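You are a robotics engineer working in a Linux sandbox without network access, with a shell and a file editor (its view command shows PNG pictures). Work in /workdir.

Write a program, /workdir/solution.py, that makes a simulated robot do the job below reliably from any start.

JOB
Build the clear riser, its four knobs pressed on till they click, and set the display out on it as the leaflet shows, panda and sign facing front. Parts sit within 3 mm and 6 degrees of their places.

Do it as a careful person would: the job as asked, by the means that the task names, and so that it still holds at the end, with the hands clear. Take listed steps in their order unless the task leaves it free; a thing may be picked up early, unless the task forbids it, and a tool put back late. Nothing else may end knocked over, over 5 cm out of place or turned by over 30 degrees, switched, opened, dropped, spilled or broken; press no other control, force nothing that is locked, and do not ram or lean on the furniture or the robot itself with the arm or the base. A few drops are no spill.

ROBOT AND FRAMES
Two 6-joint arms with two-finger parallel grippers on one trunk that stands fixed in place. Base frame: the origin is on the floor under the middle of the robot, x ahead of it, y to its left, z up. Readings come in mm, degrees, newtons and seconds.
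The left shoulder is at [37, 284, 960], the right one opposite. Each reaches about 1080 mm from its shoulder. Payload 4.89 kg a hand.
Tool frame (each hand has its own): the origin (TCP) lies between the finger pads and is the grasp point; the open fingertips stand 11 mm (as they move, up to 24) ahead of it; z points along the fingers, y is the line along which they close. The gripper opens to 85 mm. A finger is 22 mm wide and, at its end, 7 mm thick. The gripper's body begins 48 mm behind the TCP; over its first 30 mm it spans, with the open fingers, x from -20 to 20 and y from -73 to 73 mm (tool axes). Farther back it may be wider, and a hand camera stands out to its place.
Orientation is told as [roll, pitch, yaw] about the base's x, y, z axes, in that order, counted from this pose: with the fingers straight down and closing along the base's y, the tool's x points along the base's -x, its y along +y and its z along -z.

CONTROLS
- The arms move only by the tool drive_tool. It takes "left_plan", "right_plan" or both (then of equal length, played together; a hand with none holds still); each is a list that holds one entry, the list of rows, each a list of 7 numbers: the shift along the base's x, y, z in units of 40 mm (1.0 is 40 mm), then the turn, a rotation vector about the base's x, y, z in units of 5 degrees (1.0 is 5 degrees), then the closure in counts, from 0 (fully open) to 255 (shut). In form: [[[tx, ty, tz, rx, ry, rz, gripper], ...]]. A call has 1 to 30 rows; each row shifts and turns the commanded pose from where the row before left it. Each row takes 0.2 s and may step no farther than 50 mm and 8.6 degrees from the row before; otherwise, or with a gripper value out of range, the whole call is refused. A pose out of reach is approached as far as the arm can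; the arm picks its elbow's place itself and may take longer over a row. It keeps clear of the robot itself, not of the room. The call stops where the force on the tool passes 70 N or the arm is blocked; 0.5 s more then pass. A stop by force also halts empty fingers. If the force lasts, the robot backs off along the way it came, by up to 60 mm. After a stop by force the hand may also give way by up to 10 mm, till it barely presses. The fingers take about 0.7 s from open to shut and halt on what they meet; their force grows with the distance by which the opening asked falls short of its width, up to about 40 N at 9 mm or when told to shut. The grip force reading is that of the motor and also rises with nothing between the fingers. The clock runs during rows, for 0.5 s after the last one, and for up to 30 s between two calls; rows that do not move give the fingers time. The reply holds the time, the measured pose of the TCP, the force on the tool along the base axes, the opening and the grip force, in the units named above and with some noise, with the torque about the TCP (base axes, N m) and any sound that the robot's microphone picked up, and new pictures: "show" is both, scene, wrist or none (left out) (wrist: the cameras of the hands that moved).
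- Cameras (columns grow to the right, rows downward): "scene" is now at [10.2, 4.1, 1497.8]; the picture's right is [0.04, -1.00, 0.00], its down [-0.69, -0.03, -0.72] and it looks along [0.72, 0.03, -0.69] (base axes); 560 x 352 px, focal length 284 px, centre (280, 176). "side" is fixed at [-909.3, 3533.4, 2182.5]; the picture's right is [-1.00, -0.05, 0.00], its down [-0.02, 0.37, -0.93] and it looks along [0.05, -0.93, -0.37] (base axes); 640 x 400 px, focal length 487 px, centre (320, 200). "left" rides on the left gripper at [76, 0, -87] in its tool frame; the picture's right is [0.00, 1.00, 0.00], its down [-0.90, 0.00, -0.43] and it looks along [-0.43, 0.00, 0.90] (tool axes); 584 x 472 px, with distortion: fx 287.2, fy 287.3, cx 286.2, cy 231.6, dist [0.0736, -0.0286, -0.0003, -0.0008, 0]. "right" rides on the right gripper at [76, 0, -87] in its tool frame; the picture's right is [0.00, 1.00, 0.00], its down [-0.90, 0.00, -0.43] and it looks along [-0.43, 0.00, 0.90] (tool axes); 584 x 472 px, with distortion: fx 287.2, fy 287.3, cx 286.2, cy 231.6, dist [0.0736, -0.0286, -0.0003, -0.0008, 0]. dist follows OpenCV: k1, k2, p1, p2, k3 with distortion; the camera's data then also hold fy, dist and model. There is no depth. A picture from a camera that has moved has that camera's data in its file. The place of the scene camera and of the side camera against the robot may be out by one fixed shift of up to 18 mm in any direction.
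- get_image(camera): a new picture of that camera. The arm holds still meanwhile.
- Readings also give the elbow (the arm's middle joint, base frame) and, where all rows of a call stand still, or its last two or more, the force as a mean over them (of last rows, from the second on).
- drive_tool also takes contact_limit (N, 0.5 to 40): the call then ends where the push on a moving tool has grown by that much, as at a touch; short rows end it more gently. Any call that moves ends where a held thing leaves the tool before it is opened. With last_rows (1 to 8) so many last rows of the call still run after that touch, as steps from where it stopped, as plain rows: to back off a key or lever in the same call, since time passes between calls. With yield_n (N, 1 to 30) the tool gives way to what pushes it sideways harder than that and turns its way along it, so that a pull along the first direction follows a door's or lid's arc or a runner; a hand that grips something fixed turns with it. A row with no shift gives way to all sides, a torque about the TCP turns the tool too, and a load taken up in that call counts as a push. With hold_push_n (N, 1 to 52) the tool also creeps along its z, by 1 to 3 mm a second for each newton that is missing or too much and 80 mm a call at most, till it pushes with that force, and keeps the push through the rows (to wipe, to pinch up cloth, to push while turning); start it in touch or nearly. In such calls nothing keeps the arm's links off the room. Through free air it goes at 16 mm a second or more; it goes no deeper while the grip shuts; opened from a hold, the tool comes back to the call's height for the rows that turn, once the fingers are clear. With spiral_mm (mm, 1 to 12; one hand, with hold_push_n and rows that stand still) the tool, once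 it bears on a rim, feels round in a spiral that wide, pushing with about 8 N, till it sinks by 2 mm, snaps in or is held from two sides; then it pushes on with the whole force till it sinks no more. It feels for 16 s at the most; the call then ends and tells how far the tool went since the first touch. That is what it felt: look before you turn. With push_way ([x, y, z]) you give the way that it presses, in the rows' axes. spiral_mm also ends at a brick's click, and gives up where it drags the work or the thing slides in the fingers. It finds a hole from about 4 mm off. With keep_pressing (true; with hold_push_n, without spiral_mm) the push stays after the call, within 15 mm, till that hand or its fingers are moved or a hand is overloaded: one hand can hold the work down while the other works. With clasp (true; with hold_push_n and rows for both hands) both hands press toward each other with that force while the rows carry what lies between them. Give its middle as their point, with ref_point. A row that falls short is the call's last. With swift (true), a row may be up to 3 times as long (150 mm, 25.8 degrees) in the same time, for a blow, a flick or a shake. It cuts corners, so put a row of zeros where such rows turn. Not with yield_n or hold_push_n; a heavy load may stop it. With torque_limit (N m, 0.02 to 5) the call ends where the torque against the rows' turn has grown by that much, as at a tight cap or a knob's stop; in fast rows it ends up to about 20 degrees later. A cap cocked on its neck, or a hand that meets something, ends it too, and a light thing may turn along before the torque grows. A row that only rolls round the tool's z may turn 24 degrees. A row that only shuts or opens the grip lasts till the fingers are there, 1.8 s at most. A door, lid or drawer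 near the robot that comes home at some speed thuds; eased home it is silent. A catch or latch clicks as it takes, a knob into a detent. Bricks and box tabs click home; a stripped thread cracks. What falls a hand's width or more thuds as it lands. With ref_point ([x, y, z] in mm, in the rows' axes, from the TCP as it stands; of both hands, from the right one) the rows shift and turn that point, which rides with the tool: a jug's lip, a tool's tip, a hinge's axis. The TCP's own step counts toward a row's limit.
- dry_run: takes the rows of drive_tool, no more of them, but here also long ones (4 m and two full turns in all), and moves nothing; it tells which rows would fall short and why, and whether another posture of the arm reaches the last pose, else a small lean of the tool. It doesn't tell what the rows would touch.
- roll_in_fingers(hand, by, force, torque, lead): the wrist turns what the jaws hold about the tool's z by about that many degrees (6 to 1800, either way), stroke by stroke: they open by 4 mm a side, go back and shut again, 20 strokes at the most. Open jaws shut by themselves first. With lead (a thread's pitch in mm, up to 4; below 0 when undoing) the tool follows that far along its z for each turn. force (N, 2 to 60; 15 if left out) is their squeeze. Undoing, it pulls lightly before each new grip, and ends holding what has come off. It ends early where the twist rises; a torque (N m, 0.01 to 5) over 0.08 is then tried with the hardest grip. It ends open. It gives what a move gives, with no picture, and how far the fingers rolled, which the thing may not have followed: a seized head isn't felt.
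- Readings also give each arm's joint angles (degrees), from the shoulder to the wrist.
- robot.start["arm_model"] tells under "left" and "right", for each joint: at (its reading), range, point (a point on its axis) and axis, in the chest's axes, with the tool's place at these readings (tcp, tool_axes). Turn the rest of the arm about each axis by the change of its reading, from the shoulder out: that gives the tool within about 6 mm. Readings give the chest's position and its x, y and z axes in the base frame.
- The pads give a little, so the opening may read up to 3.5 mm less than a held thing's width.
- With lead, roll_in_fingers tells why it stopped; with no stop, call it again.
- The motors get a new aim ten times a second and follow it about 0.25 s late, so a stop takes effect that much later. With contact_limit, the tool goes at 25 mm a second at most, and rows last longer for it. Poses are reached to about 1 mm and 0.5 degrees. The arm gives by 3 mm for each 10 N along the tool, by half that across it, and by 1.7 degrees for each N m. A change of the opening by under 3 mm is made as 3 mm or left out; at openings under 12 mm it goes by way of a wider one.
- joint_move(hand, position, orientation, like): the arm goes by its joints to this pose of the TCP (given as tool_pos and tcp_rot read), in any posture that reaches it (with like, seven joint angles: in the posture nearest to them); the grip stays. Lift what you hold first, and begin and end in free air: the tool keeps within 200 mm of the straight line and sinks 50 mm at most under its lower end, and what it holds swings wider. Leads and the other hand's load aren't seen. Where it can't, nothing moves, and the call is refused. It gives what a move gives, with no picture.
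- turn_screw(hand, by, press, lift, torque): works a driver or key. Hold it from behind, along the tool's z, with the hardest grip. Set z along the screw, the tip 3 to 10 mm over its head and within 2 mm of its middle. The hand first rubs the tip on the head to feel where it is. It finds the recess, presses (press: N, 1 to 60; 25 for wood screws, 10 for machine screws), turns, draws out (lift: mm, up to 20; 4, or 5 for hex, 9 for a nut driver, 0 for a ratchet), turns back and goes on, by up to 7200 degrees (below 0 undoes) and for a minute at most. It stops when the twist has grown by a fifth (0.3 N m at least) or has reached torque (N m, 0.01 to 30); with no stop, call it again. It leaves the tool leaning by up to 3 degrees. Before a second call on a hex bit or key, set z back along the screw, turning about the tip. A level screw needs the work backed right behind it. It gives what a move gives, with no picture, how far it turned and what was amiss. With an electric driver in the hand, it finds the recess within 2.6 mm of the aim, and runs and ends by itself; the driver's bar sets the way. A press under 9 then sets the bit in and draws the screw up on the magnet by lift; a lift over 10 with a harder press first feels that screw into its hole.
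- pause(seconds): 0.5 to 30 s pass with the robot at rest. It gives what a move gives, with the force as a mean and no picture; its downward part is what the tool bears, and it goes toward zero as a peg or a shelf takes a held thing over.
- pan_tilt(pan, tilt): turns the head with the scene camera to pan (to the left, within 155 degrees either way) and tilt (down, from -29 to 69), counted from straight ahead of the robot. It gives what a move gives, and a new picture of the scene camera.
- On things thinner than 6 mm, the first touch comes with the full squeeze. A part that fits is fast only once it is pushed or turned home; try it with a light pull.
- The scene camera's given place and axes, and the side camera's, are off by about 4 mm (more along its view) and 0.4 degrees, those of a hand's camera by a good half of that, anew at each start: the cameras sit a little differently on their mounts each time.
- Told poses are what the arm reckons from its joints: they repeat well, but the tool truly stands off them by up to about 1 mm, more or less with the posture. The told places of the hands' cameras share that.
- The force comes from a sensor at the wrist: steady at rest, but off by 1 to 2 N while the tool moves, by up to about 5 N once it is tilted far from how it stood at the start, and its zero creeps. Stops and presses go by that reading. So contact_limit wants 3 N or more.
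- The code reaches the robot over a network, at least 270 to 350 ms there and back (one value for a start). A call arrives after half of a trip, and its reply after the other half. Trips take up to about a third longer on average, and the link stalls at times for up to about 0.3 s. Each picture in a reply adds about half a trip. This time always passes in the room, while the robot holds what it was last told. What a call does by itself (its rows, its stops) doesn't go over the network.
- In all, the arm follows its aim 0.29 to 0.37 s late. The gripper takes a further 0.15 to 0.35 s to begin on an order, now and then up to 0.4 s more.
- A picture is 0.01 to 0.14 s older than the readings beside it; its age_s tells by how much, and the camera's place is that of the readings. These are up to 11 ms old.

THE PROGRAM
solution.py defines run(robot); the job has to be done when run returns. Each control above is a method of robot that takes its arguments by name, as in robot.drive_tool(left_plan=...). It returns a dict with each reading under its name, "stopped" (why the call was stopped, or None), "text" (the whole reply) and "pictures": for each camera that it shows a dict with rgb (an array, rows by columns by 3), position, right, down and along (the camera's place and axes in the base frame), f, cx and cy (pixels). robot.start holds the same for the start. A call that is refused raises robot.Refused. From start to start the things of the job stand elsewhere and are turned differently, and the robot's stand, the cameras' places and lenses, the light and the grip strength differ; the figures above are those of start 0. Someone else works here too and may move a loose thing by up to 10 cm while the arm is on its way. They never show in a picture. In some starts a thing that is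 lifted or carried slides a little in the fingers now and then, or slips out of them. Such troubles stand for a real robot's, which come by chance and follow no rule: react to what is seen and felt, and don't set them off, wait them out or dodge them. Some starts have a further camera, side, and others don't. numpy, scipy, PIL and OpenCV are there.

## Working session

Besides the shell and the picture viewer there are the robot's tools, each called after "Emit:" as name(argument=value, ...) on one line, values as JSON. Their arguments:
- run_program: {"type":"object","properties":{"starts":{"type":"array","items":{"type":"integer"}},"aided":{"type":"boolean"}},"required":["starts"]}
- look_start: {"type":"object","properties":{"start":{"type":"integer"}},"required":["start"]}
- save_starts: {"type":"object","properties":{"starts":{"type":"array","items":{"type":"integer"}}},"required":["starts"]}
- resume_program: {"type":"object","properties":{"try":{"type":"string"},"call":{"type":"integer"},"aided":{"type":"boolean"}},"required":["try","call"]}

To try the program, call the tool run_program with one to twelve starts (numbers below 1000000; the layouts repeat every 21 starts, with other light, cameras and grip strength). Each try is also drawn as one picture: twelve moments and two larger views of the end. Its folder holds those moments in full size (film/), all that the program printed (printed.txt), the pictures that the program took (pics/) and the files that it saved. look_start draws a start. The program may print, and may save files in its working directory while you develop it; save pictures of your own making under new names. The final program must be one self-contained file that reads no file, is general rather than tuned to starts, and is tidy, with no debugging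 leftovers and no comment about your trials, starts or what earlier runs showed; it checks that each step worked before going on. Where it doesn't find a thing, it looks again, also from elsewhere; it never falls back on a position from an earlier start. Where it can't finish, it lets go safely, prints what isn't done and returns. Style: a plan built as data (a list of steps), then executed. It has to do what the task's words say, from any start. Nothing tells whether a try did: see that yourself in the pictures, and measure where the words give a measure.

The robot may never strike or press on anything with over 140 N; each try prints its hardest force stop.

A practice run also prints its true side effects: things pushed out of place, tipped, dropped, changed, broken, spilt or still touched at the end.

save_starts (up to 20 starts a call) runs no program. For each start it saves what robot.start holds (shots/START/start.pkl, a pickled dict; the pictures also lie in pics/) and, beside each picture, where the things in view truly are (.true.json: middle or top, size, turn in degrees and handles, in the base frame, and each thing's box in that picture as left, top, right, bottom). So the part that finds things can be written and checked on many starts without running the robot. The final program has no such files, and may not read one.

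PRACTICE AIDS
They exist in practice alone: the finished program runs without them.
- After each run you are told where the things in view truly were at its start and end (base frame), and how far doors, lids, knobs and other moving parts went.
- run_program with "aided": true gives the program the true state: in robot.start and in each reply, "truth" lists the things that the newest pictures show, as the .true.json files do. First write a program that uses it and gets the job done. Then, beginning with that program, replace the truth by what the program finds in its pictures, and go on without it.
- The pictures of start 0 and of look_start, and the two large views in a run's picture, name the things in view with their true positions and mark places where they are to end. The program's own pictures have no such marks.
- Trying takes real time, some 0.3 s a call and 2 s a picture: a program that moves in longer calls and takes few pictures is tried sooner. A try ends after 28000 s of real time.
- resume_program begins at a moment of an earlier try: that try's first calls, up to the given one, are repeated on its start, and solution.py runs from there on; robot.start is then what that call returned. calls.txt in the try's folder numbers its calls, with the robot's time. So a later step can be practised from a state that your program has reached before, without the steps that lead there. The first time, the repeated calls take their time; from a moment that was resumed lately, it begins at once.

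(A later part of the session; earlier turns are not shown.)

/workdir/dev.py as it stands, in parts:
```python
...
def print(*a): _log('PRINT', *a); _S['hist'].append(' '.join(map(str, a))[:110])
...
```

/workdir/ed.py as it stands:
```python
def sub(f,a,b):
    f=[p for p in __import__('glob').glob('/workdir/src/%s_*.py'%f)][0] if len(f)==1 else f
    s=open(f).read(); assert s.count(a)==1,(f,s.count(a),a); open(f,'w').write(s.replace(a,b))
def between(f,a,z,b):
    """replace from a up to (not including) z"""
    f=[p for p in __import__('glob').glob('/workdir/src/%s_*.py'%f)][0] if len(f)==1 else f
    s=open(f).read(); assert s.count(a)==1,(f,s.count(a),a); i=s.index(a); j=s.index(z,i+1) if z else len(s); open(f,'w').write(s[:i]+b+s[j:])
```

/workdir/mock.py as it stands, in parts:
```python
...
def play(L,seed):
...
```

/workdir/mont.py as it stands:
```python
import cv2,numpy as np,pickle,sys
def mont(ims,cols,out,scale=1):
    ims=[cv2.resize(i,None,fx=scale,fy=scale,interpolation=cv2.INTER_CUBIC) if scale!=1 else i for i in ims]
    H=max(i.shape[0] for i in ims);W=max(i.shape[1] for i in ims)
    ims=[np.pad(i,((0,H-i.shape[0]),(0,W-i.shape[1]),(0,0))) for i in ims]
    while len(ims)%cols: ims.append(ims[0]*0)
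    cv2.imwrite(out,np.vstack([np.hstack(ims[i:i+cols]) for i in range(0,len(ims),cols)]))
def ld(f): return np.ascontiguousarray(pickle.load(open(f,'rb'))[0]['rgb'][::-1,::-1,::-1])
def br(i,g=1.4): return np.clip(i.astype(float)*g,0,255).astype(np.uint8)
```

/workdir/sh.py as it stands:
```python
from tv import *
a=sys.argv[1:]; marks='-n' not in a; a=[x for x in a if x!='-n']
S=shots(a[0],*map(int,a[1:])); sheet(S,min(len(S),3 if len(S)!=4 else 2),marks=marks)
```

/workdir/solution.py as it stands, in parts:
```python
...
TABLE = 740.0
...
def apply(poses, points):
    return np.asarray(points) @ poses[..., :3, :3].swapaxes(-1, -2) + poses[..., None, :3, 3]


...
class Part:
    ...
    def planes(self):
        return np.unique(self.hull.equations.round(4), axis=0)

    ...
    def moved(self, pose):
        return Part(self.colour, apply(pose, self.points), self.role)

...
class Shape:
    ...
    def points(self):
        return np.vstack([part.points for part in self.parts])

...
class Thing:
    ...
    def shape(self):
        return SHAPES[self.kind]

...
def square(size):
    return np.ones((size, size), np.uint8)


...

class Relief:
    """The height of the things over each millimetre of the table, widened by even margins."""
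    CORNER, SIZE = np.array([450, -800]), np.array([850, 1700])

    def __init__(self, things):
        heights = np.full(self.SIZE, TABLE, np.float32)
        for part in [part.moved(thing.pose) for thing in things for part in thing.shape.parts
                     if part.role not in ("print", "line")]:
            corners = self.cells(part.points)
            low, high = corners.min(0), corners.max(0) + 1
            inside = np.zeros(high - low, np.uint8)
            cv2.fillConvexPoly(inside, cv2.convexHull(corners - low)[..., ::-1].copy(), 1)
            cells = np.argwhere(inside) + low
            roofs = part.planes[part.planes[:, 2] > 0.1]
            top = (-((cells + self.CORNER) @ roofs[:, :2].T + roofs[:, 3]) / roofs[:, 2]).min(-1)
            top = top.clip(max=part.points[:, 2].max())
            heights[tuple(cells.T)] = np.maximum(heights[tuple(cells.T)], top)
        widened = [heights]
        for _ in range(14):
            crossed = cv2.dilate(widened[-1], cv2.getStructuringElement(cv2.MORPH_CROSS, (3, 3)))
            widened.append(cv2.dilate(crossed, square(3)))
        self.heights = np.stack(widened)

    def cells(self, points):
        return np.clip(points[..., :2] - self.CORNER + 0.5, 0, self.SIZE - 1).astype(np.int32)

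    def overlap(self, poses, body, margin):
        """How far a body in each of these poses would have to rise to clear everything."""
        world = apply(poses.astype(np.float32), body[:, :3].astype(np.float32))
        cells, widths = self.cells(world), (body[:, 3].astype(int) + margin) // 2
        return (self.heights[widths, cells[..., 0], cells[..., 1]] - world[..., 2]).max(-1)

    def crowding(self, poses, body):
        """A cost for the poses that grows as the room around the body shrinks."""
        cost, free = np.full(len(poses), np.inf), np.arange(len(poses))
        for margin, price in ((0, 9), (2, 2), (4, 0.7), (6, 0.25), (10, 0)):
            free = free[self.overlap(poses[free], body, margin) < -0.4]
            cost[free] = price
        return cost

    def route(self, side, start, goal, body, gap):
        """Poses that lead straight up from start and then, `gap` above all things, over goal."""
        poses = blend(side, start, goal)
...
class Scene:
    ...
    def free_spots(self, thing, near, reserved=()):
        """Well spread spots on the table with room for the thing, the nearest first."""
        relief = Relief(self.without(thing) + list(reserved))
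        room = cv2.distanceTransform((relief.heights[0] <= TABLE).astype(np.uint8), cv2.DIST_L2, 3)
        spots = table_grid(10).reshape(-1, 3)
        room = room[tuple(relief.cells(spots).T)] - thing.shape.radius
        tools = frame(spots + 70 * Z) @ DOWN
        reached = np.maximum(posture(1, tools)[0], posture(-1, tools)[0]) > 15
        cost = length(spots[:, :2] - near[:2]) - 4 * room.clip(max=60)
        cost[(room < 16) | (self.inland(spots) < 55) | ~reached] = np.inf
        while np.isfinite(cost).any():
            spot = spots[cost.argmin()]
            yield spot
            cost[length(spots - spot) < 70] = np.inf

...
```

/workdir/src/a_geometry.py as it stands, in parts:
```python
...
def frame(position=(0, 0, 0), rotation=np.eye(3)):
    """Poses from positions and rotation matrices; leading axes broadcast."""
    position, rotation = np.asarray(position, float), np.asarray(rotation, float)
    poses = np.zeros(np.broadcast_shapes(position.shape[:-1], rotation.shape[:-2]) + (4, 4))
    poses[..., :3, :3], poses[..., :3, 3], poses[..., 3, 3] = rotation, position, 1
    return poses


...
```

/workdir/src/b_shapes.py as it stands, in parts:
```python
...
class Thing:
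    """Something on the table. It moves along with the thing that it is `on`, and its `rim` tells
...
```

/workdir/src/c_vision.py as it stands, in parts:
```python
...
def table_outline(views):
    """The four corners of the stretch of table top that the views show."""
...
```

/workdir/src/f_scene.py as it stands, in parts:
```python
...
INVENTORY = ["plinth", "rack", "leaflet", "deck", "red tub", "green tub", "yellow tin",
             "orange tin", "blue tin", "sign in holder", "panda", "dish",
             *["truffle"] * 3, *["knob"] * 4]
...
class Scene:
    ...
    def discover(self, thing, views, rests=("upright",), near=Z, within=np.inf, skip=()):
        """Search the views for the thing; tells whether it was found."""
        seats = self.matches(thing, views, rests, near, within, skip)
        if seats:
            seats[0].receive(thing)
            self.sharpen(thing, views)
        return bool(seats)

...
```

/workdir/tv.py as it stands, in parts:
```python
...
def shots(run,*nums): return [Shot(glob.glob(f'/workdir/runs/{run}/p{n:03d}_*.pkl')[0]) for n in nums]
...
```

```bash
cd /workdir && sed -n 330,600p src/g_job.py; cat dev.py; cat build.sh; cat t30.py
```

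```text
    def relay(self, thing, goal=None, reserved=()):
        """Carry the thing to a free spot on the table, if there is one from which it can get to
        the goal or, without one, onto its feet. Tells whether there was."""
        near = thing.centre if goal is None else place_of(goal)
        spots = list(islice(self.scene.free_spots(thing, near, reserved), 10))
        rests = [rest for rest in thing.shape.rests if rest in ("upright", *LYING)]
        for rest, spot, yaw in product(rests[:1] if thing.rest == "upright" else rests,
                                       spots, (-90, 0, 90, 180)):
            seat = Seat(None, level(*spot, yaw) @ thing.shape.resting(rest))
            move = self.plan(thing, seat.pose)
            goals = level(*spot, [-90, 0, 90, 180]) if goal is None else [goal]
            if move and any(self.plan(thing, onward, seat.pose) for onward in goals):
                self.carry(thing, move, seat)
                return True
        return False

    # ---- making room

    def clear(self, blockers, room):
        """Carry the first of the blockers that can be taken out of the room that a thing needs."""
        if not any(self.relay(blocker, reserved=room) for blocker in blockers):
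            raise Failure(f"there is no way to get at the {room[0].kind}")

    def clear_around(self, thing):
        """Make room for the fingers by moving the nearest loose thing."""
        gaps = {other: length(other.centre - thing.centre) - other.shape.radius - thing.shape.radius
                for other in self.scene.without(thing) if other.loose}
        room = [Thing(thing.kind, pose) for pose in level(*grid((-50, 50), (-50, 50), 0)) @ thing.pose]
        self.clear([other for other in sorted(gaps, key=gaps.get) if gaps[other] < 45], room)

    def slide(self, thing, goals, costs):
        """Drag the thing over the table to the cheapest goal, or clear one thing from its way."""
        share = np.linspace(0, 1, 25)
        index, bulge_x, bulge_y = grid(range(len(goals)), (0, -40, 40), (0, -50, 50, -100, 100))
        places = np.linspace(place_of(thing.pose), place_of(goals[index]), 25, axis=1)
        places += np.c_[bulge_x, bulge_y, 0 * index][:, None] * np.sin(np.pi * share)[:, None]
        yaws = yaw_of(thing.pose) + np.outer(wrap(yaw_of(goals[index]) - yaw_of(thing.pose)), share)
        paths = frame(places) @ about(Z, yaws)
        others, blocked = self.scene.in_the_way(thing, paths[:, 2:], 7)
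        movable = np.array([other.loose for other in others])
        cost = costs[index] + np.hypot(bulge_x, bulge_y) / 60 + blocked @ np.where(movable, 3, 100)
        cost += 0.7 * self.scene.in_the_way(thing, paths[:, -1:], 25)[1].sum(1)
        best = cost.argmin()
        path, blockers = paths[best], list(compress(others, blocked[best] & movable))
        if (blocked[best] & ~movable).any():
            raise Failure(f"there is no room to slide the {thing.kind}")
        if blockers:
            self.clear(blockers, [Thing(thing.kind, pose) for pose in path[::3]])
            return
        move = self.plan(thing, path[-1])
        if move is None:
            raise Failure(f"there is no way to take the {thing.kind}")
        hand = self.take(thing, move)
        thing.seats = []
        drift = place_of(thing.pose) - place_of(path[0])
        hand.go(frame(np.outer(1 - share, drift))[1:] @ path[1:] @ hand.grasp, 12)
        self.release(hand)
        thing.pose = level(*thing.pose[:2, 3], TABLE, yaw_of(thing.pose))
        self.see(thing, self.view_from(hand, raised(hand.tool, 70)))

    # ---- the steps; those that return False have done a part of their work and are called again

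    def park_deck(self):
        deck = self.scene.one("deck")
        yaw = -90 if deck.pose[0, 1] > 0 else 90
        spare = self.scene.inland(place_of(deck.pose) * X) - (30 if yaw < 0 else 42)
        if abs(spare) < 6 and abs(yaw_of(deck.pose) - yaw) < 2.5:
            return True
        sideways = np.arange(-60, 61, 20)
        self.slide(deck, level(deck.pose[0, 3] - spare, deck.pose[1, 3] + sideways, TABLE, yaw),
                   abs(sideways) / 40)
        return False

    def draw_plinth(self):
        plinth, deck = self.scene.one("plinth"), self.scene.one("deck")
        x = deck.pose[0, 3] + (182 if deck.pose[0, 1] > 0 else 165)
        ys = np.arange(-60, 141, 10)
        self.slide(plinth, level(x, ys, TABLE, -90), ((ys - 55) / 55) ** 2)
        return abs(plinth.pose[0, 3] - x) < 10 and abs(yaw_of(plinth.pose) + 90) < 5

    def look_ahead(self, steps):
        """Bring forward any part that those set up before it would keep the hands from."""
        def cost(thing, relief):
            move = choose_move(thing, thing.pose, relief, relief, handles(thing.kind, thing.rest))
            return move.cost if move else np.inf

        standing = [self.scene.one(kind) for kind in ("plinth", "rack", "leaflet")]
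        now = Relief(standing)
        for kind, base, place, _ in (step.details for step in steps):
            for thing in self.scene.all(kind):
                if thing.loose and cost(thing, Relief(standing)) > cost(thing, now) + 12:
                    if not self.relay(thing, reserved=[thing, *standing]):
                        self.clear_around(thing)
                    return False
            under = next(thing for thing in standing if thing.kind == base)
            standing.append(Thing(kind, under.pose @ level(*place)))
        return True

    def gauge(self, kind):
        self.measure(self.scene.one(kind), self.use(1))

    def put(self, kind, base, place, rim):
        seat = Seat(self.scene.one(base), level(*place), rim)
        taken = [thing for key, thing in self.placed.items() if key != (kind, place)]
        thing = min((thing for thing in self.scene.all(kind) if thing not in taken),
                    key=lambda thing: length(thing.centre - place_of(seat.pose)))
        if not seat.holds(thing):
            self.transfer(thing, seat)
            return False
        self.placed[kind, place] = thing
        return True

    def press_knob(self, place):
        knob = self.placed["knob", place]
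        if knob in self.clicked:
            return
        relief = Relief(self.scene.without(knob))
        move = choose_move(knob, knob.pose, relief, relief, [KNOB_TOP])
        if move is None:
            raise Failure("there is no way to reach the knob")
        hand = self.use(move.side)
        hand.asked, hand.clicked = 0, False
        self.travel(hand, knob.pose @ move.grasp)
        self.glance(hand, knob.on)
        if abs(hand.lower(raised(knob.pose @ move.grasp, -6), 14) - 6) > 4:
            raise Setback("the fingertips do not bear on the knob")
        for force in (20, 35, 50):
            reached = hand.press(force, 2)
            if hand.clicked:
                break
        self.travel(hand, hand.tool)
        if not hand.clicked and reached < 46:
            raise Setback("the knob has not clicked")

    def look_over(self, steps):
        """Look at everything on the deck again, and go through these steps once more."""
        deck = self.scene.one("deck")
        views = self.measure(deck, self.use(1 if self.hands[1].tool[1, 3] < 400 else -1))
        for thing in self.scene.riders(deck)[1:]:
            self.see(thing, *views)
        return all(step.action(self, *step.details) for step in steps)

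    def finish(self):
        for hand in self.hands.values():
            self.park(hand)

    # ---- keeping at it

    def recover(self):
        """Find again what is lost, and set down what is still held."""
        for thing in self.scene.things:
            if thing.lost:
                self.search(thing)
        for hand in self.hands.values():
            if hand.held:
                self.deliver(hand)

    def attempt(self, step):
        for _ in range(20):
            try:
                self.recover()
                if step.action(self, *step.details) in (None, True):
                    return
            except Setback as setback:
                print(f"{step.title}: {setback}; trying again")
        raise Failure("too many attempts")

    def give_up(self):
        """Put back what is held and move the hands clear."""
        for hand in self.hands.values():
            hand.tries = max(hand.tries, 2)
            while hand.held and hand.tries < 8:
                with suppress(Setback):
                    self.deliver(hand)
        with suppress(Setback):
            self.finish()


@dataclass(frozen=True)
class Step:
    title: str
    action: object
    details: tuple = ()


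def put(title, kind, base, at, height, rim=0):
    return Step(title, Job.put, (kind, base, (*at, height), rim))


POST_FOOT = 7
LOOSE_KNOB = POST_FOOT + SHOULDER + DECK_TOP + 1.4
RISER = [
    *[put(f"stand post {n} in the plinth", "post", "plinth", at, POST_FOOT, rim=13)
      for n, at in enumerate(POST_HOLES, 1)],
    put("stand the sign in its slot", "sign", "plinth", SLOT, PLINTH_TOP, rim=12),
    *[put(f"set the {colour} tin in its socket", f"{colour} tin", "plinth", at, 6, rim=14)
      for colour, at in SOCKETS.items()],
    put("lay the deck on the posts", "deck", "plinth", (0, 35.5), POST_FOOT + SHOULDER, rim=15),
    *[put(f"set knob {n} on its post", "knob", "plinth", at, LOOSE_KNOB, rim=8.5)
      for n, at in enumerate(POST_HOLES, 1)],
]
DISPLAY = [
    *[put(f"set the {kind} on its mark", kind, "deck", MARKS[kind], DECK_TOP)
      for kind in ("green tub", "red tub", "dish", "panda")],
    *[put(f"lay truffle {n} in the dish", "truffle", "dish", (0, y), DISH_FLOOR)
      for n, y in enumerate((29, 0, -29), 1)],
]
PLAN = [
    Step("find the parts", Job.survey),
    Step("count the posts and the sign", Job.list_parts),
    Step("calibrate the right camera", Job.calibrate, (-1,)),
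    Step("calibrate the left camera", Job.calibrate, (1,)),
    Step("place the parts more exactly", Job.review),
    Step("slide the deck to the table's edge", Job.park_deck),
    Step("draw the plinth within reach", Job.draw_plinth),
    Step("bring forward what the riser would shut off", Job.look_ahead, (RISER + DISPLAY,)),
    Step("measure the plinth", Job.gauge, ("plinth",)),
    *RISER,
    *[Step(f"press knob {n} till it clicks", Job.press_knob, ((*at, LOOSE_KNOB),))
      for n, at in enumerate(POST_HOLES, 1)],
    Step("measure the deck", Job.gauge, ("deck",)),
    *DISPLAY,
    Step("look the display over", Job.look_over, (DISPLAY,)),
    Step("move the hands clear", Job.finish),
]


def run(robot):
    job = Job(robot)
    for index, step in enumerate(PLAN):
        try:
            job.attempt(step)
        except Failure as failure:
            job.give_up()
            print(f"Stopped: {failure}. Not done:", "; ".join(step.title for step in PLAN[index:]))
            return
    print("The riser is built and the display is set out.")


# ======================= development hook (not part of the final program)
import pickle as _pk, time as _time, traceback as _tb, builtins as _bi, os as _os
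np.set_printoptions(precision=1, suppress=True, linewidth=220)
_LOG = open('log.txt', 'w'); _S = dict(n=0, t=0, pic=0, job=None, truth=[], hist=[])
def _log(*a): _bi.print('%6.1f' % _S['t'], *a, file=_LOG, flush=True)
def print(*a): _log('PRINT', *a); _S['hist'].append(' '.join(map(str, a))[:110])
_NAMES = {'sign in holder': 'sign', 'holder': 'rest', 'rack': 'block'}
def _err(thing):
    c = [o for o in _S['truth'] if _NAMES.get(thing.kind, thing.kind).split()[-1] in o['name']]
    if thing.kind != 'rack': c = [o for o in c if 'block' not in o['name'] and ('rest' not in o['name']) == (thing.kind != 'holder')]
    if not c: return 'no truth'
    m = apply(thing.pose, [thing.shape.middle if thing.kind != 'sign in holder' else (0, 0, 36)])[0]
    o = min(c, key=lambda o: length(o['centre'] - m)); r = thing.shape.repeat
    return 'err %s yaw %.1f tilt %.1f/%s' % (m - o['centre'], ((yaw_of(thing.pose) - o['yaw'] + r / 2) % r - r / 2) * (r > 15), tilt_of(thing.pose), o.get('tilt'))
class _Spy:
    def __init__(s, r): s.r = r; s.start = r.start
    def __getattr__(s, name):
        def call(**kw):
            _S['n'] += 1
            if _S['n'] > _S.get('budget', 1100): raise RuntimeError('call budget')
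            rep = getattr(s.r, name)(**kw)
            _S['t'] = rep.get('t', _S['t'])
            if name == 'get_image': _S['truth'] = rep.get('truth') or []
            elif name == 'drive_tool':
                h = 'left' if 'left_plan' in kw else 'right'; rows = np.array(kw[h + '_plan'][0])
                extra = [l for l in rep['text'].split('\n') if not l.startswith(('t:', 'left', 'right', 'chest', 'head'))]
                _log('  #%d' % _S['n'], h[0], len(rows), 'd', rows[:, :3].sum(0) * 40, 'g', int(rows[0, 6]), {k: v for k, v in kw.items() if 'plan' not in k and k != 'push_way'} or '',
                     '->', rep[h + '_tool_pos'], 'F', rep[h + '_contact_force'], 'w', rep[h + '_grip_width'], rep[h + '_grasp_force'], ' | '.join(extra).replace('the force on the tool changed by as much as was asked; the commanded pose now lies on the row\'s line, as far along as the tool got', 'TOUCH').replace(' (left hand)', '').replace(' (right hand)', '')[:300])
            return rep
        return call
def _wrap(cls, name, after=None, before=None):
    f = getattr(cls, name)
    def g(*a, **k):
        t0 = _time.process_time()
        if before: before(*a, **k)
        r = f(*a, **k)
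        if after: after(r, _time.process_time() - t0, *a, **k)
        return r
    setattr(cls, name, g)
def _state():
    j = _S['job']
    return [(t.kind, t.pose, j.scene.things.index(t.on) if t.on else None, t.rest, t.lost, (t.rim, t.measured, [(_ix(s.base), s.place, s.rim) for s in t.seats])) for t in j.scene.things]
def _ix(t): return _S['job'].scene.things.index(t) if t else None
def _looked(v, dt, hand):
    import sys
    _S['pic'] += 1; j = _S['job']; fr = sys._getframe(2); tag = fr.f_code.co_name
    while tag in ('view_from', 'look_around', 'glance') or '<' in tag: fr = fr.f_back; tag = fr.f_code.co_name
    name = 'p%03d_%s_%s' % (_S['pic'], tag, hand.name[0]); _log('  look', name, ('held ' + _err(hand.held)) if hand.held else '')
    p = dict(v.picture); p['rgb'] = cv2.imencode('.png', p['rgb'])[1]
    _pk.dump(dict(picture=p, tool=hand.tool, opening=hand.opening, error=hand.lens.error, grey=hand.lens.grey, truth=_S['truth'], things=_state(), step=_S.get('step'), call=_S['n'],
                  sides=j.scene.sides if j.scene else None, held=j.scene.things.index(hand.held) if hand.held else None, grasp=hand.grasp, asked=hand.asked,
                  lenses={h.name[0]: (h.lens.error, h.lens.grey) for h in j.hands.values()}, placed={k: j.scene.things.index(t) for k, t in j.placed.items()},
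                  handle=hand.handle and vars(hand.handle), clicked=[_ix(t) for t in j.clicked]), open(name + '.pkl', 'wb'))
_wrap(Hand, 'look', _looked)
_wrap(Matcher, 'likeness', lambda r, dt, m, *a: _S.update(like=r))
_wrap(Scene, 'sharpen', lambda r, dt, *a: _S.setdefault('fits', []).append(r))
_wrap(Scene, 'confirm', lambda r, dt, s, t, v: _log('  confirm', t.kind, r, 'n %d share %.2f like %.2f' % (*max(_S['fits'], key=lambda f: f[0]), _S.get('like', 0)), place_of(t.pose), '%.1f' % yaw_of(t.pose), _err(t)), lambda *a: _S.update(fits=[]))
_wrap(Scene, 'identify', lambda r, dt, s, t, *a: _log('  identify', t.kind, r, t.rest, place_of(t.pose), '%.1f' % yaw_of(t.pose), _err(t), '%.1fs' % dt))
_wrap(Scene, 'discover', lambda r, dt, s, t, *a, **k: _log('  discover', t.kind, r, t.rest, 'like %.2f' % _S.get('like', 0), place_of(t.pose), '%.1f' % yaw_of(t.pose), _err(t) if len(a) > 1 else '', '%.1fs' % dt))
_refine = refine
def refine(things, views, others, spread, *a):
    p0 = things[0].pose; r = _refine(things, views, others, spread, *a)
    if spread[2]: _log('  refine', things[0].kind, 'n %d share %.2f' % r, 'change', place_of(things[0].pose) - place_of(p0), Rotation.from_matrix(things[0].pose[:3, :3] @ p0[:3, :3].T).as_rotvec(degrees=True), _err(things[0]))
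    return r
def _planned(m, dt, j, t, goal, start=None):
    f = lambda T: 'lean %.0f roll %.0f spare %.0f' % (tilt_of(T @ DOWN), posture(m.side, T)[1], posture(m.side, T)[0])
    m and start is None and _log("  plan", t.kind, t.rest, place_of(t.pose), '->', place_of(goal), '%s c%.1f w%.0f o%.0f | %s | %s' % ('LR'[m.side < 0], m.cost, m.handle.width, m.opening, f(t.pose @ m.grasp), f(goal @ m.spin @ m.grasp)) if m else None, '%.1fs' % dt)
_wrap(Job, 'plan', _planned)
_wrap(Job, 'attempt', None, lambda j, s: (_S.update(job=j, step=s.title), _log('STEP', s.title, 'call', _S['n'])))
_calibrate = calibrate
def calibrate(*a):
    r = _calibrate(*a); _log('  calibrated %.2f' % r, np.round(a[1][0].lens.error, 2).tolist(), place_of(a[0].pose), '%.2f' % yaw_of(a[0].pose)); return r
_run = run
def run(robot):
    try: _run(_Spy(robot))
    except Exception: _log(_tb.format_exc()); _bi.print(_tb.format_exc()[-160:])
    _log('END cpu %.0f' % _time.process_time(), 'calls', _S['n'], 'pics', _S['pic'])
    _pk.dump(_state(), open('end.pkl', 'wb')); _bi.print(len(_S['hist']) - 1, 'setbacks;', _S['hist'][-1:])
def _grade(T):
    get = lambda n: [o for o in T if n in o['name'] and 'block' not in o['name'] and 'rest' not in o['name']]
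    pl = get('plinth')[0]; P = level(*pl['centre'][:2], 0, pl['yaw']); loc = lambda o: apply(inverse(P), [o['centre']])[0]
    d = lambda k: (MARKS[k][0], MARKS[k][1] + 35.5)
    want = [('post', (*a, 803), None) for a in POST_HOLES] + [('tin', (*a, 776.8), None) for a in SOCKETS.values()] + [('knob', (*a, 859), None) for a in POST_HOLES]
    pairs = [(np.array(w[:2]), min(get(n), key=lambda o: length(loc(o) - w))['centre'][:2]) for n, w, _ in want[:7] if get(n)]
    pairs = [(a, b) for a, b in pairs if length(apply(P, [(*a, 0)])[0, :2] - b) < 5]
    if len(pairs) > 2:
        f = least_squares(lambda v: np.concatenate([apply(P @ level(v[0], v[1], 0, v[2]), [(*a, 0)])[0, :2] - b for a, b in pairs] + [v * .2]), np.zeros(3)).x; P = P @ level(f[0], f[1], 0, f[2])
    want += [('sign', (*SLOT, 790), 360), ('deck', (0, 35.5, 860), 360), ('tub', (*d('green tub'), 894), 180), ('tub', (*d('red tub'), 894), 180), ('panda', (*d('panda'), 890), 360), ('dish', (*d('dish'), 860), 180)]
    want += [('truffle', (d('dish')[0], d('dish')[1] + y, 863.8), None) for y in (29, 0, -29)]; out = []
    for n, w, rep in want:
        if not get(n): out.append(n + ' unseen'); continue
        o = min(get(n), key=lambda o: length(loc(o) - w)); e = loc(o) - w; y = ((o['yaw'] - yaw_of(P) + rep / 2) % rep - rep / 2) if rep else 0
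        bad = length(e) > 3 or abs(y) > 6 or o.get('tilt', 0) > 6
        if bad or length(e) > 1.8 or abs(y) > 3: out.append('%s%s %s y%.0f t%s' % ('BAD ' * int(bad), n, e.round(1).tolist() if length(e) < 15 else 'far', y, o.get('tilt', 0)))
    return '; '.join(out) or 'all within 1.8'
_run2 = run
def run(robot):
    _run2(robot)
    T = robot.get_image(camera='scene').get('truth')
    if T: _pk.dump(T, open('endtruth.pkl', 'wb')); _log('PRINT GRADE', _grade(T))
#!/bin/bash
# build.sh [dev]: join src/*.py into solution.py
cd /workdir
python - "$@" <<'PY'
import glob,sys
s='\n'.join(open(f).read() for f in sorted(glob.glob('src/[a-z]_*.py')))
for a in sys.argv[1:]: s+=open(a+'.py').read()
open('solution.py','w').write(s); compile(s,'solution.py','exec'); print(s.count('\n'),'lines')
PY
from mock import *
import resource
r=lambda:resource.getrusage(0).ru_maxrss//1024
print('start',r()); play(7,0); print('peak MB',r())
```

```bash
cd /workdir && cat ed.py mock.py && sed -n 1,60p runs/024_start52/log.txt | cut -c1-220
```

```text
def sub(f,a,b):
    f=[p for p in __import__('glob').glob('/workdir/src/%s_*.py'%f)][0] if len(f)==1 else f
    s=open(f).read(); assert s.count(a)==1,(f,s.count(a),a); open(f,'w').write(s.replace(a,b))
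def between(f,a,z,b):
    """replace from a up to (not including) z"""
    f=[p for p in __import__('glob').glob('/workdir/src/%s_*.py'%f)][0] if len(f)==1 else f
    s=open(f).read(); assert s.count(a)==1,(f,s.count(a),a); i=s.index(a); j=s.index(z,i+1) if z else len(s); open(f,'w').write(s[:i]+b+s[j:])
"""mock.py first last [shuffle]: planning-only run of the whole job on surveyed layouts"""
from tv import *
import io,contextlib
def worlds():
    W={L:(None,ks) for L,(tab,ks) in pickle.load(open('worlds.pkl','rb')).items()}
    for d in sorted(glob.glob('runs/01[5-9]_start*')+glob.glob('runs/02*_start*')):
        f=glob.glob(d+'/p023_*.pkl')
        if not f: continue
        s=pickle.load(open(f[0],'rb')); W[int(d.split('start')[1])%21]=(s['sides'],[(t[0],t[1]) for t in s['things'][:19]])
    sides=W[1][0]
    return {L:(w[0] if w[0] is not None else sides,w[1]) for L,w in sorted(W.items())}
class H:
    def __init__(s,side): s.side=side; s.held=None; s.tool=frame()
    def go(s,poses,stride=0): s.tool=poses[-1]; s.held.pose=s.tool@inverse(s.grasp)
class Mock(Job):
    def __init__(s,sides,ks,rng):
        s.scene=Scene(); s.scene.sides=sides; s.scene.things=[Thing(k,p) for k,p in ks]; s.placed={}; s.clicked=set(); s.hands={1:H(1),-1:H(-1)}; s.log=[]; s.rng=rng; s.victim=None; s.n=0
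    def use(s,side): return s.hands[side]
    def measure(s,*a): return []
    def see(s,*a): pass
    def view_from(s,*a): pass
    def release(s,h): h.held=None
    def take(s,t,m):
        if t is s.victim:
            s.victim=None
            if shove(s.scene,t,s.rng,60,90): s.log.append('moved %s'%t.kind); raise Setback('moved')
        if m.cost>22: s.log.append('%s c%.0f'%(t.kind,m.cost))
        h=s.hands[m.side]; h.held,h.grasp=t,m.grasp
        if t.on and t.on.kind=='sign in holder': t.on.kind='holder'
        t.attach(None); t.rim=0; return h
    def carry(s,t,m,seat):
        h=s.take(t,m); h.held=None; s.n+=1
        if seat.base is None: s.log.append('%s %s>%s'%(t.kind,t.pose[:2,3].round().astype(int),seat.pose[:2,3].round().astype(int)))
        Seat(seat.base,seat.place@m.spin,seat.rim).receive(t)
    def press_knob(s,place):
        k=s.placed['knob',place]; r=Relief(s.scene.without(k))
        if not choose_move(k,k.pose,r,r,[KNOB_TOP]): raise Failure('knob top')
def fits(sc,t,gap):
    R=Relief(sc.without(*sc.riders(t))); p=apply(t.pose,thing_skin(t.shape)[:,:3]); c=R.cells(p)
    r=min(length(place_of(t.pose)[:2]-(37,s*284)) for s in (1,-1))
    return (R.heights[gap//2,c[:,0],c[:,1]]<=TABLE).all() and sc.inland(p).min()>25 and r<1075
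def shove(sc,t,rng,a,b,gap=20):
    p=t.pose
    for _ in range(30):
        ang=rng.random()*6.283; d=rng.uniform(a,b); t.pose=frame((d*np.cos(ang),d*np.sin(ang),0))@p@about(Z,rng.uniform(-180,180)*(a==0))
        if fits(sc,t,gap): return True
    t.pose=p
def play(L,seed):
    rng=np.random.default_rng(seed*100+L); j=Mock(*W[L],rng); j.list_parts()
    small=[t for t in j.scene.things if t.loose or t.kind=='sign in holder']
    if seed:
        for t in small: shove(j.scene,t,rng,0,70,28)
        j.victim=rng.choice([t for t in small if t.loose])
    t0=time.time(); res='ok'
    for st in PLAN[5:-2]:
        try:
            with contextlib.redirect_stdout(io.StringIO()): j.attempt(st)
        except Failure as f: res='FAIL %s: %s'%(st.title,f); pickle.dump([(t.kind,t.pose) for t in j.scene.things],open(f'v/fail_{L}_{seed}.pkl','wb')); break
    print(L,seed,res,j.n,'; '.join(j.log),'%.0fs'%(time.time()-t0),flush=True); return j
W=worlds()
PLAN=[Step(s.title,Mock.press_knob,s.details) if s.action is Job.press_knob else s for s in PLAN]
if __name__=='__main__':
    for seed in range(int(sys.argv[1]),int(sys.argv[2])+1):
        for L in (map(int,sys.argv[3:]) if sys.argv[3:] else W): play(L,seed)
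   0.0 STEP find the parts call 0
   2.6   #1 r 7 d [  -8.9 -152.8    3.2] g 0  -> [629.7, -520.1, 1059.7] F [0.0, 0.9, 0.2] w 85.3 0.2 
   6.0   #2 l 12 d [  7.3 339.   43.5] g 0  -> [620.0, 480.4, 1080.3] F [0.1, 0.0, 0.0] w 85.3 0.0 
   6.0   look p001_overview_l 
   9.5   #4 l 9 d [210.  -60.4  -0.3] g 0  -> [830.1, 419.6, 1079.8] F [-0.6, 0.5, 0.1] w 85.3 0.0 
   9.5   look p002_overview_l 
  13.2   #6 l 10 d [-130.1 -269.6    0.2] g 0  -> [700.1, 150.3, 1079.6] F [-0.1, 0.7, -0.4] w 85.3 0.1 
  13.2   look p003_overview_l 
  17.4   #8 l 13 d [-70.1 369.7 -19.6] g 0  -> [629.6, 519.7, 1060.5] F [-0.3, 0.3, -0.3] w 85.3 0.0 
  19.9   #9 r 7 d [90.3 70.1 20.3] g 0  -> [720.5, -449.4, 1079.8] F [0.0, -0.2, 0.4] w 85.3 0.0 
  19.9   look p004_overview_r 
  23.5   #11 r 10 d [109.5 249.4   0.2] g 0  -> [830.1, -199.9, 1080.2] F [0.1, -0.4, 0.6] w 85.3 0.0 
  23.5   look p005_overview_r 
  27.0   #13 r 9 d [-210.1  119.9   -0.2] g 0  -> [619.9, -80.6, 1080.3] F [0.2, -0.1, -0.3] w 85.3 0.1 
  27.0   look p006_overview_r 
  27.0   discover plinth True upright like 0.74 [879.1 -79.1 740. ] -88.2  0.8s
  27.0   discover rack True upright like 0.88 [926.2 271.2 740. ] 90.1  0.4s
  27.0   discover leaflet True upright like 0.80 [1085.7  141.7  740. ] -102.4  0.8s
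  27.0   discover deck True upright like 0.62 [1114.   195.9  740. ] -92.1  1.4s
  27.0   discover red tub True upright like 0.89 [ 928.9 -350.6  740. ] -14.5  0.2s
  27.0   discover green tub True upright like 0.56 [ 657.8 -304.6  740. ] 80.8  0.3s
  27.0   discover yellow tin True upright like 0.84 [732.8 294.6 740. ] 0.0  0.2s
  27.0   discover orange tin True upright like 0.75 [849.1 405.1 740. ] 0.0  0.2s
  27.0   discover blue tin True upright like 0.71 [1002.9  275.8  740. ] 0.0  0.2s
  27.0   discover sign in holder True upright like 0.93 [ 760.3 -444.6  740. ] 88.3  0.3s
  27.0   discover panda True upright like 0.91 [ 995.2 -521.3  740. ] 15.6  0.6s
  27.0   discover dish True upright like 0.96 [ 769.3 -334.5  740. ] 80.7  0.3s
  27.0   discover truffle True upright like 0.74 [ 923.2 -543.9  740. ] 0.0  0.2s
  27.0   discover truffle True upright like 0.61 [1088.1 -238.1  740. ] 0.0  0.1s
  27.0   discover truffle True upright like 0.81 [ 684.7 -566.8  740. ] 0.0  0.1s
  27.0   discover knob True upright like 0.73 [871.5 195.  740. ] 0.0  0.2s
  27.0   discover knob True upright like 0.67 [793.  284.9 740. ] 0.0  0.2s
  27.0   discover knob True upright like 0.65 [760.7 202.2 740. ] 0.0  0.2s
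  27.0   discover knob True upright like 0.66 [845.5 287.4 740. ] 0.0  0.2s
  27.0 STEP count the posts and the sign call 14
  27.0 STEP calibrate the right camera call 14
  39.4   #15 r 19 d [ 220.7  100.8 -154.9] g 0  -> [840.6, 20.2, 925.2] F [0.3, -0.3, 0.2] w 85.3 0.0 
  39.4   look p007_calibrate_r 
  43.4   #17 r 12 d [-11.  -29.8  31.8] g 0  -> [830.1, -9.1, 957.0] F [-0.4, 0.3, -0.2] w 85.3 0.1 
  43.4   look p008_calibrate_r 
  48.1   #19 r 15 d [ -21.6  128.5 -119.1] g 0  -> [808.3, 118.7, 838.2] F [0.3, -0.3, 0.3] w 85.3 0.0 
  48.1   look p009_calibrate_r 
  53.4   #21 r 18 d [-16.6  -5.7  48.8] g 0  -> [791.9, 113.4, 886.8] F [0.2, -0.3, 0.2] w 85.3 0.2 
  53.4   look p010_calibrate_r 
  57.5   #23 r 12 d [-25.4 -21.2   9.9] g 0  -> [766.7, 91.9, 896.7] F [0.7, -0.3, -0.6] w 85.3 0.2 
  57.5   look p011_calibrate_r 
  61.6   #25 r 13 d [105.2 -92.9  63.3] g 0  -> [871.8, -1.1, 960.1] F [0.0, -0.1, 1.1] w 85.3 0.0 
  61.6   look p012_calibrate_r 
  66.5   #27 r 16 d [-26.9 -32.1  33.8] g 0  -> [844.9, -32.1, 993.8] F [0.5, 0.2, 0.0] w 85.3 0.2 
  66.5   look p013_calibrate_r 
  71.3   #29 r 16 d [-53.5  64.8 -13. ] g 0  -> [791.3, 31.8, 980.8] F [0.4, 0.2, -0.1] w 85.3 0.0 
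  71.3   look p014_calibrate_r 
  71.3   calibrated 0.09 [-1.47, -0.34, 2.61, -0.06, -0.22, -0.09, 0.41] [1105.1  199.5  740. ] -88.70
  71.3 STEP calibrate the left camera call 30
  79.4   #31 r 28 d [-161.3 -551.8   79.2] g 0  -> [628.1, -520.2, 1060.2] F [0.7, 0.1, 0.1] w 85.3 0.1 
  84.1   #32 l 18 d [ 322.7 -242.4 -166.2] g 0  -> [952.5, 277.4, 893.9] F [-0.5, 0.4, 0.1] w 85.3 0.0 
  84.1   look p015_calibrate_l 
  87.3   #34 l 8 d [-22.3  28.6   1.8] g 0  -> [930.0, 306.2, 896.1] F [0.2, -0.5, 0.3] w 85.3 0.1 
  87.3   look p016_calibrate_l 
  90.8   #36 l 10 d [   5.9 -165.5   15.8] g 0  -> [935.7, 140.3, 911.5] F [-0.4, 1.1, 0.4] w 85.3 0.0 
```

```bash
cd /workdir && cat tv.py t1.py t14.py; ls runs | tail -30; df -h /workdir | tail -1
```

```text
"""offline helpers"""
import glob,pickle,time,sys
for _f in sorted(glob.glob('/workdir/src/[a-z]_*.py')): exec(compile(open(_f).read(),_f,'exec'))
from mont import mont,br
np.set_printoptions(precision=1,suppress=True,linewidth=190)
def toolof(r,h): return frame(r[h+'_tool_pos'],Rotation.from_euler('xyz',r[h+'_tcp_rot'],degrees=True).as_matrix()@np.diag([-1.,1,-1]))
def load(f,h,lens):
    p,T,r=pickle.load(open(f,'rb'))
    if h+'_tool_pos' in r: v=View(p,lens,toolof(r,h),r[h+'_grip_width'])
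    else:
        v=View(p,lens,None,85); v.tool=v.told@inverse(frame((76,0,-87),np.array([[0,1,0],[-.903,0,-.4295],[-.4295,0,.903]]).T))
    v.truth=T or []; v.hand=h; v.name=f; return v
def survey_views(d,pat='s[012]'):
    L={'left':Lens(),'right':Lens()}; V=[]
    for h in L:
        vs=[load(f,h,L[h]) for f in sorted(glob.glob(f'{d}/{pat}{h[0]}.pkl'))]; L[h].grey=balance(vs); V+=vs
    return V,L
def draw(v,things,g=1.3,k=1,hid=False):
    im=br(v.picture['rgb'][...,::-1],g).copy()
    if hid: m=v.hidden(); im[m&~(cv2.erode(m.astype(np.uint8),np.ones((3,3)))>0)]=(255,0,255)
    if k!=1: im=cv2.resize(im,None,fx=k,fy=k,interpolation=cv2.INTER_CUBIC)
    for t in things:
        P=contour(v,[t])[0]
        for u in ((v.project(P)+.5)*k-.5).round().astype(int):
            if 0<=u[0]<im.shape[1] and 0<=u[1]<im.shape[0]: im[u[1],u[0]]=(255,255,0)
    return im[::-1,::-1].copy()
def crop(v,t,size=200,g=1.4,things=None,kmax=5):
    uv=v.project(apply(t.pose,t.shape.points)); m=(uv.max(0)+uv.min(0))/2; k=min(kmax,(size-10)/(np.ptp(uv,axis=0).max()+10)); c=size/2
    im=br(cv2.warpAffine(v.picture['rgb'][...,::-1],np.array([[-k,0,c+k*m[0]],[0,-k,c+k*m[1]]]),(size,size),flags=cv2.INTER_CUBIC),g).copy()
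    for o in things or [t]:
        P=contour(v,[o])[0]
        for p in (c-k*(v.project(P)-m)).round().astype(int):
            if 0<=p.min() and p.max()<size: im[p[1],p[0]]=(255,255,0)
    return im
DIRS=sorted(glob.glob('/workdir/runs/005_start*')+glob.glob('/workdir/runs/007_start*'),key=lambda d:int(d.split('start')[1])%21)
class Shot:
    def __init__(s,f):
        d=pickle.load(open(f,'rb')); s.__dict__.update(d); s.name=f
        d['picture']['rgb']=cv2.imdecode(d['picture']['rgb'],1)
        s.view=View(d['picture'],Lens(d['error'],d['grey']),d['tool'],d['opening'])
        s.scene=Scene(); s.scene.sides=d['sides']
        T=[Thing(k,p,lost=l) for k,p,o,r,l,pl in d['things']]
        for t,e in zip(T,d['things']): t.attach(T[e[2]] if e[2] is not None else None); t.rim,t.measured=e[5][:2] if e[5] else (0,False)
        s.scene.things=s.things=T; s.held=T[d['held']] if d['held'] is not None else None
def shots(run,*nums): return [Shot(glob.glob(f'/workdir/runs/{run}/p{n:03d}_*.pkl')[0]) for n in nums]
def sheet(S,cols=3,out='v/a.png',k=1,marks=True,g=1.3):
    ims=[]
    for s in S:
        im=draw(s.view,[t for t in s.things if not t.lost] if marks else [],g=g,k=k); cv2.putText(im,s.name.split('runs/')[1][:-4],(4,14),0,.45,(0,255,255)); ims.append(im)
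    mont(ims,cols,out)
from tv import *
def find_all(V):
    things=[]; tab=table_outline(V)
    def find(kind):
        sh=SHAPES[kind]; m=Matcher(sh,V,things); step=float(np.clip(sh.radius/5,4,16)) if kind!='deck' else 5
        spots=table_grid(step); lo,hi=tab.min(0),tab.max(0)
        ok=((spots[...,:2]>lo)&(spots[...,:2]<hi)).all(-1)
        p=m.search(spots,ok,step)
        if p is None or (p[:2,3]<lo).any() or (p[:2,3]>hi).any(): return
        t=Thing(kind,p@m.rest); l=m.likeness(p); s=m.tally(p)[0][0]; t.coarse=t.pose
        t.info=(l or 0,s,0)
        if (l or 0)>.3:
            n=refine([t],V,things,[5,5,0,0,0,8 if sh.repeat>15 else 0],(5,3,2,2) if kind!='leaflet' else (8,5,3,2)); t.info=(l,s,n); things.append(t)
        return t
    z0={}; out=[]
    for k in ['plinth','rack','leaflet','deck','red tub','green tub','yellow tin','orange tin','blue tin','sign in holder','panda','dish']+['truffle']*4+['knob']*5:
        t0=time.time(); t=find(k)
        if t: t.dt=time.time()-t0; out.append(t)
    return things,out
if __name__=='__main__':
  from collections import defaultdict
  S=defaultdict(list); IM=[]
  for d in [DIRS[int(a)] for a in sys.argv[1:]] or DIRS:
    V,L=survey_views(d); 
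    T={(t['name'],tuple(t['centre'])):t for v in V for t in v.truth}.values()
    things,out=find_all(V); cnt=defaultdict(int); msg=[]
    for t in out:
        cnt[t.kind]+=1
        extra=cnt[t.kind]>{'knob':4,'truffle':3}.get(t.kind,1)
        c=[o for o in T if {'sign in holder':'sign'}.get(t.kind,t.kind).split()[-1] in o['name']]; e=(0,0)
        if c and t.kind!='knob':
            o=min(c,key=lambda o:length(o['centre'][:2]-t.pose[:2,3])); e=(length(t.pose[:2,3]-o['centre'][:2]),abs((yaw_of(t.pose)-o['yaw']+t.shape.repeat/2)%t.shape.repeat-t.shape.repeat/2)*(t.shape.repeat>15))
        S[t.kind+'+'*extra].append((*t.info,t.dt,*e))
        if (extra and t.info[0]>.3) or not extra and(e[0]>9 or e[1]>8 or t.info[0]<.5): IM.append(crop(max(V,key=lambda v:Matcher(t.shape,[v],[]).tally(t.pose)[0][0]),t,150,kmax=3)); msg.append('%s %s like %.2f e %.0f %.0f'%(t.kind,t.pose[:2,3].round(),t.info[0],*e))
    print(d[-7:],[(t.pose[:2,3].round(),round(yaw_of(t.pose))) for t in things if t.kind=='leaflet'],len(things),msg,flush=True)
  np.set_printoptions(precision=2)
  for k,a in S.items(): a=np.array(a); print('%-11s'%k,len(a),'like',a[:,0].min().round(2),a[:,0].max().round(2),'sight',a[:,1].min().round(2),'n',a[:,2].min(),'t',a[:,3].mean().round(1),'err',a[:,4:].max(0))
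  mont(IM,10,'v/a.png')
  mont([draw(v,things,hid=True) for v in V],3,'v/b.png')
from tv import *
def endjob(run):
    st=pickle.load(open(f'runs/{run}/end.pkl','rb')); last=Shot(sorted(glob.glob(f'runs/{run}/p*.pkl'))[-1])
    j=Job.__new__(Job); j.scene=Scene(); j.scene.sides=last.sides; j.placed={}
    T=j.scene.things=[Thing(k,p,lost=l) for k,p,o,r,l,pl in st]
    for t,e in zip(T,st): t.attach(T[e[2]] if e[2] is not None else None); t.rim,t.measured=e[5][:2]
    return j
def why(j,thing,goal):
    others=j.scene.without(*j.scene.riders(thing)); after=Relief(others); before=Relief(j.scene.without())
    for side in (1,-1):
        for h in handles(thing.kind,thing.rest):
            poses,cost=grasps(thing.shape,h)
            for nm,P,R,op in (('leave',(goal@poses)[np.arange(0,360,thing.shape.repeat)%h.turns==0],after,h.width+h.gap),('take',thing.pose@poses,before,h.width+h.gap)):
                P=P.reshape(-1,4,4); spare,roll,_=posture(side,raised(P,20)); ok=(spare>3)&(abs(roll)<163)&(tilt_of(P@DOWN)<58)&(abs(P[:,2,1])<.2)
                if not ok.any(): print(side,nm,'unreachable spare %.0f'%spare.max(), 'roll',roll[spare>3][:8]); continue
                S=gripper_skin(round(min(op,OPEN))); ov=R.overlap(P[ok],S,0); b=P[ok][ov.argmin()]
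                w=apply(b,S[:,:3]); c=R.cells(w); d=R.heights[S[:,3].astype(int)//2,c[:,0],c[:,1]]-w[:,2]
                print(side,nm,'n',ok.sum(),'best overlap %.1f'%ov.min(),'lean %.0f'%tilt_of(b@DOWN),'at',S[d.argmax()],'world',w[d.argmax()])
if __name__=='__main__':
    for r in ('015_start1','015_start2'):
        j=endjob(r); d=j.scene.one('dish'); print(r,place_of(d.pose),yaw_of(d.pose))
        for y in (29,0): why(j,j.scene.one('truffle'),d.pose@level(0,y,DISH_FLOOR))
    j=endjob('015_start16'); print(16); why(j,j.scene.one('deck'),j.scene.one('plinth').pose@level(0,35.5,105))
    j=endjob('015_start3'); t=j.scene.one('green tub'); print(3,t.rest,t.centre); why(j,t,level(900,-300,TABLE))
021_start2
021_start6
021_start7
021_start9
022_start0
022_start10
022_start2
022_start6
022_start7
022_start9
023_start11
023_start12
023_start15
023_start17
023_start19
023_start23
023_start27
023_start8
024_start45
024_start47
024_start48
024_start49
024_start50
024_start52
024_start53
024_start54
024_start55
024_start57
024_start59
024_start61
/dev/vda        252G  8.1G   74G  10% /
```

```bash
cd /workdir && python - <<'E'
from ed import *
between('d','class Relief:','    def crowding','''class Relief:
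    """The height of the things over each millimetre of the table, widened by even margins."""
    CORNER, SIZE, UNIT = np.array([450, -800]), np.array([850, 1700]), 0.01

    def __init__(self, things):
        self.heights = np.zeros((15, *self.SIZE), np.uint16)
        for part in [part.moved(thing.pose) for thing in things for part in thing.shape.parts
                     if part.role not in ("print", "line")]:
            corners = self.cells(part.points)
            low, high = corners.min(0), corners.max(0) + 1
            inside = np.zeros(high - low, np.uint8)
            cv2.fillConvexPoly(inside, cv2.convexHull(corners - low)[..., ::-1].copy(), 1)
            cells = np.argwhere(inside) + low
            roofs = part.planes[part.planes[:, 2] > 0.1]
            top = (-((cells + self.CORNER) @ roofs[:, :2].T + roofs[:, 3]) / roofs[:, 2]).min(-1)
            top = (top.clip(max=part.points[:, 2].max()) - TABLE).clip(0, 600) / self.UNIT
            where = (0, *cells.T)
            self.heights[where] = np.maximum(self.heights[where], top.round())
        cross = cv2.getStructuringElement(cv2.MORPH_CROSS, (3, 3))
        for narrow, wide in zip(self.heights, self.heights[1:]):
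            wide[:] = cv2.dilate(cv2.dilate(narrow, cross), square(3))

    def cells(self, points):
        return np.clip(points[..., :2] - self.CORNER + 0.5, 0, self.SIZE - 1).astype(np.int32)

    def overlap(self, poses, body, margin):
        """How far a body in each of these poses would have to rise to clear everything."""
        widths, rises = (body[:, 3].astype(int) + margin) // 2, []
        for batch in np.array_split(poses, len(poses) // 100 + 1):
            world = apply(batch, body[:, :3])
            x, y = np.moveaxis(self.cells(world), -1, 0)
            rises.append((TABLE + self.UNIT * self.heights[widths, x, y] - world[..., 2]).max(-1))
        return np.concatenate(rises)

''')
sub('f','cv2.distanceTransform((relief.heights[0] <= TABLE).astype(np.uint8), cv2.DIST_L2, 3)','cv2.distanceTransform(np.uint8(relief.heights[0] == 0), cv2.DIST_L2, 3)')
sub('mock.py','(R.heights[gap//2,c[:,0],c[:,1]]<=TABLE)','(R.heights[gap//2,c[:,0],c[:,1]]==0)')
sub('t14.py',"d=R.heights[S[:,3].astype(int)//2,c[:,0],c[:,1]]-w[:,2]","d=TABLE+.01*R.heights[S[:,3].astype(int)//2,c[:,0],c[:,1]]-w[:,2]")
E
time python t30.py; grep -n "heights" *.py | grep -v solution.py | cut -c1-140; tail -5 runs/024_start47/log.txt | cut -c1-200; cat runs/024_start47/printed.txt | tail; ls runs/024_start47 | head -50 | tr '\n' ' '
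```

```text
start 95
7 0 ok 20  30s
peak MB 725
mock.py:41:    return (R.heights[gap//2,c[:,0],c[:,1]]==0).all() and sc.inland(p).min()>25 and r<1075
t14.py:17:                w=apply(b,S[:,:3]); c=R.cells(w); d=TABLE+.01*R.heights[S[:,3].astype(int)//2,c[:,0],c[:,1]]-w[:,2]
t27.py:6:    R=Relief(j.scene.things).heights[0]; im=cv2.applyColorMap(np.clip((R-TABLE)*1.6,0,255).astype(np.uint8),cv2.COLORMAP_VIRIDIS)[1
 146.5   #65 l 4 d [ 0.   0.  35.8] g 125  -> [743.7, -30.5, 807.2] F [0.2, -0.2, -0.1] w 43.2 0.1 
 148.5   #66 l 5 d [ 0.  0. 70.] g 125  -> [744.0, -30.2, 876.9] F [-0.5, -0.7, 0.1] w 43.2 0.0 
 148.5   look p026_slide_l 
 148.5   confirm plinth True n 500 share 0.88 like 0.62 [805.9 -48.8 740. ] -89.3 err [-0.2  0.2  0. ] yaw -0.3 tilt 0.0/0
 148.5 STEP bring forward what the riser would shut off call 67
calls.txt film film.png log.txt p001_overview_l.pkl p002_overview_l.pkl p003_overview_l.pkl p004_overview_r.pkl p005_overview_r.pkl p006_overview_r.pkl p007_calibrate_r.pkl p008_calibrate_r.pkl p009_calibrate_r.pkl p010_calibrate_r.pkl p011_calibrate_r.pkl p012_calibrate_r.pkl p013_calibrate_r.pkl p014_calibrate_r.pkl p015_calibrate_l.pkl p016_calibrate_l.pkl p017_calibrate_l.pkl p018_calibrate_l.pkl p019_calibrate_l.pkl p020_calibrate_l.pkl p021_calibrate_l.pkl p022_calibrate_l.pkl p023_take_l.pkl p024_slide_l.pkl p025_take_l.pkl p026_slide_l.pkl pics printed.txt solution.py 
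real	0m30.043s
user	0m36.385s
sys	0m1.803s
```

```bash
cd /workdir && python sh.py 024_start52 2 3 5 6 8 9 && ls v/a.png
```

```text
v/a.png
```

```bash
cd /workdir && cat > t31.py <<'E'
from mock import *
import resource,tracemalloc,tv
r=lambda:resource.getrusage(0).ru_maxrss//1024
tracemalloc.start()
import collections
peak=collections.defaultdict(int)
def wrapf(ns,name):
    f=ns[name] if isinstance(ns,dict) else getattr(ns,name)
    def g(*a,**k):
        c0=tracemalloc.get_traced_memory()[0]; tracemalloc.reset_peak(); x=f(*a,**k); peak[name]=max(peak[name],(tracemalloc.get_traced_memory()[1]-c0)>>20); return x
    if isinstance(ns,dict): ns[name]=g
    else: setattr(ns,name,g)
for n in ('grasps','effort','skin','template'): wrapf(tv.__dict__,n)
wrapf(Relief,'__init__'); wrapf(Scene,'in_the_way'); wrapf(Matcher,'search')
play(7,0); print(dict(peak),r(),tracemalloc.get_traced_memory()[0]>>20)
S=shots('024_start52',1,2,3,4,5,6); V=[s.view for s in S]; sc=S[0].scene; sc.sides=ConvexHull(table_outline(V)).equations
sc.things=[Thing(k,frame(),lost=True) for k in INVENTORY]
for t in sc.things: t.lost=not sc.discover(t,V)
print(dict(peak),r())
E
python t31.py
```

```text
7 0 ok 20  33s
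{'skin': 3, 'in_the_way': 27, '__init__': 48, 'grasps': 527, 'effort': 5} 726 3Traceback (most recent call last):
  File "/workdir/t31.py", line 16, in <module>
    S=shots('024_start52',1,2,3,4,5,6); V=[s.view for s in S]; sc=S[0].scene; sc.sides=ConvexHull(table_outline(V)).equations
                                                                                                  ~~~~~~~~~~~~~^^^
  File "/workdir/src/c_vision.py", line 146, in table_outline
    votes = sum(np.where(view.lookup(view.colours, pixels) & BITS["table"], 1, -1)
                * ~view.lookup(view.hidden(), pixels)
                for view in views for pixels in [view.project(points)])
  File "/workdir/src/c_vision.py", line 146, in <genexpr>
    votes = sum(np.where(view.lookup(view.colours, pixels) & BITS["table"], 1, -1)
                                     ^^^^^^^^^^^^
    val = self.func(instance)
  File "/workdir/src/c_vision.py", line 109, in colours
    balanced = (self.rgb / self.lens.grey).astype(np.float32)
                ~~~~~~~~~^~~~~~~~~~~~~~~~
TypeError: unsupported operand type(s) for /: 'float' and 'NoneType'
```

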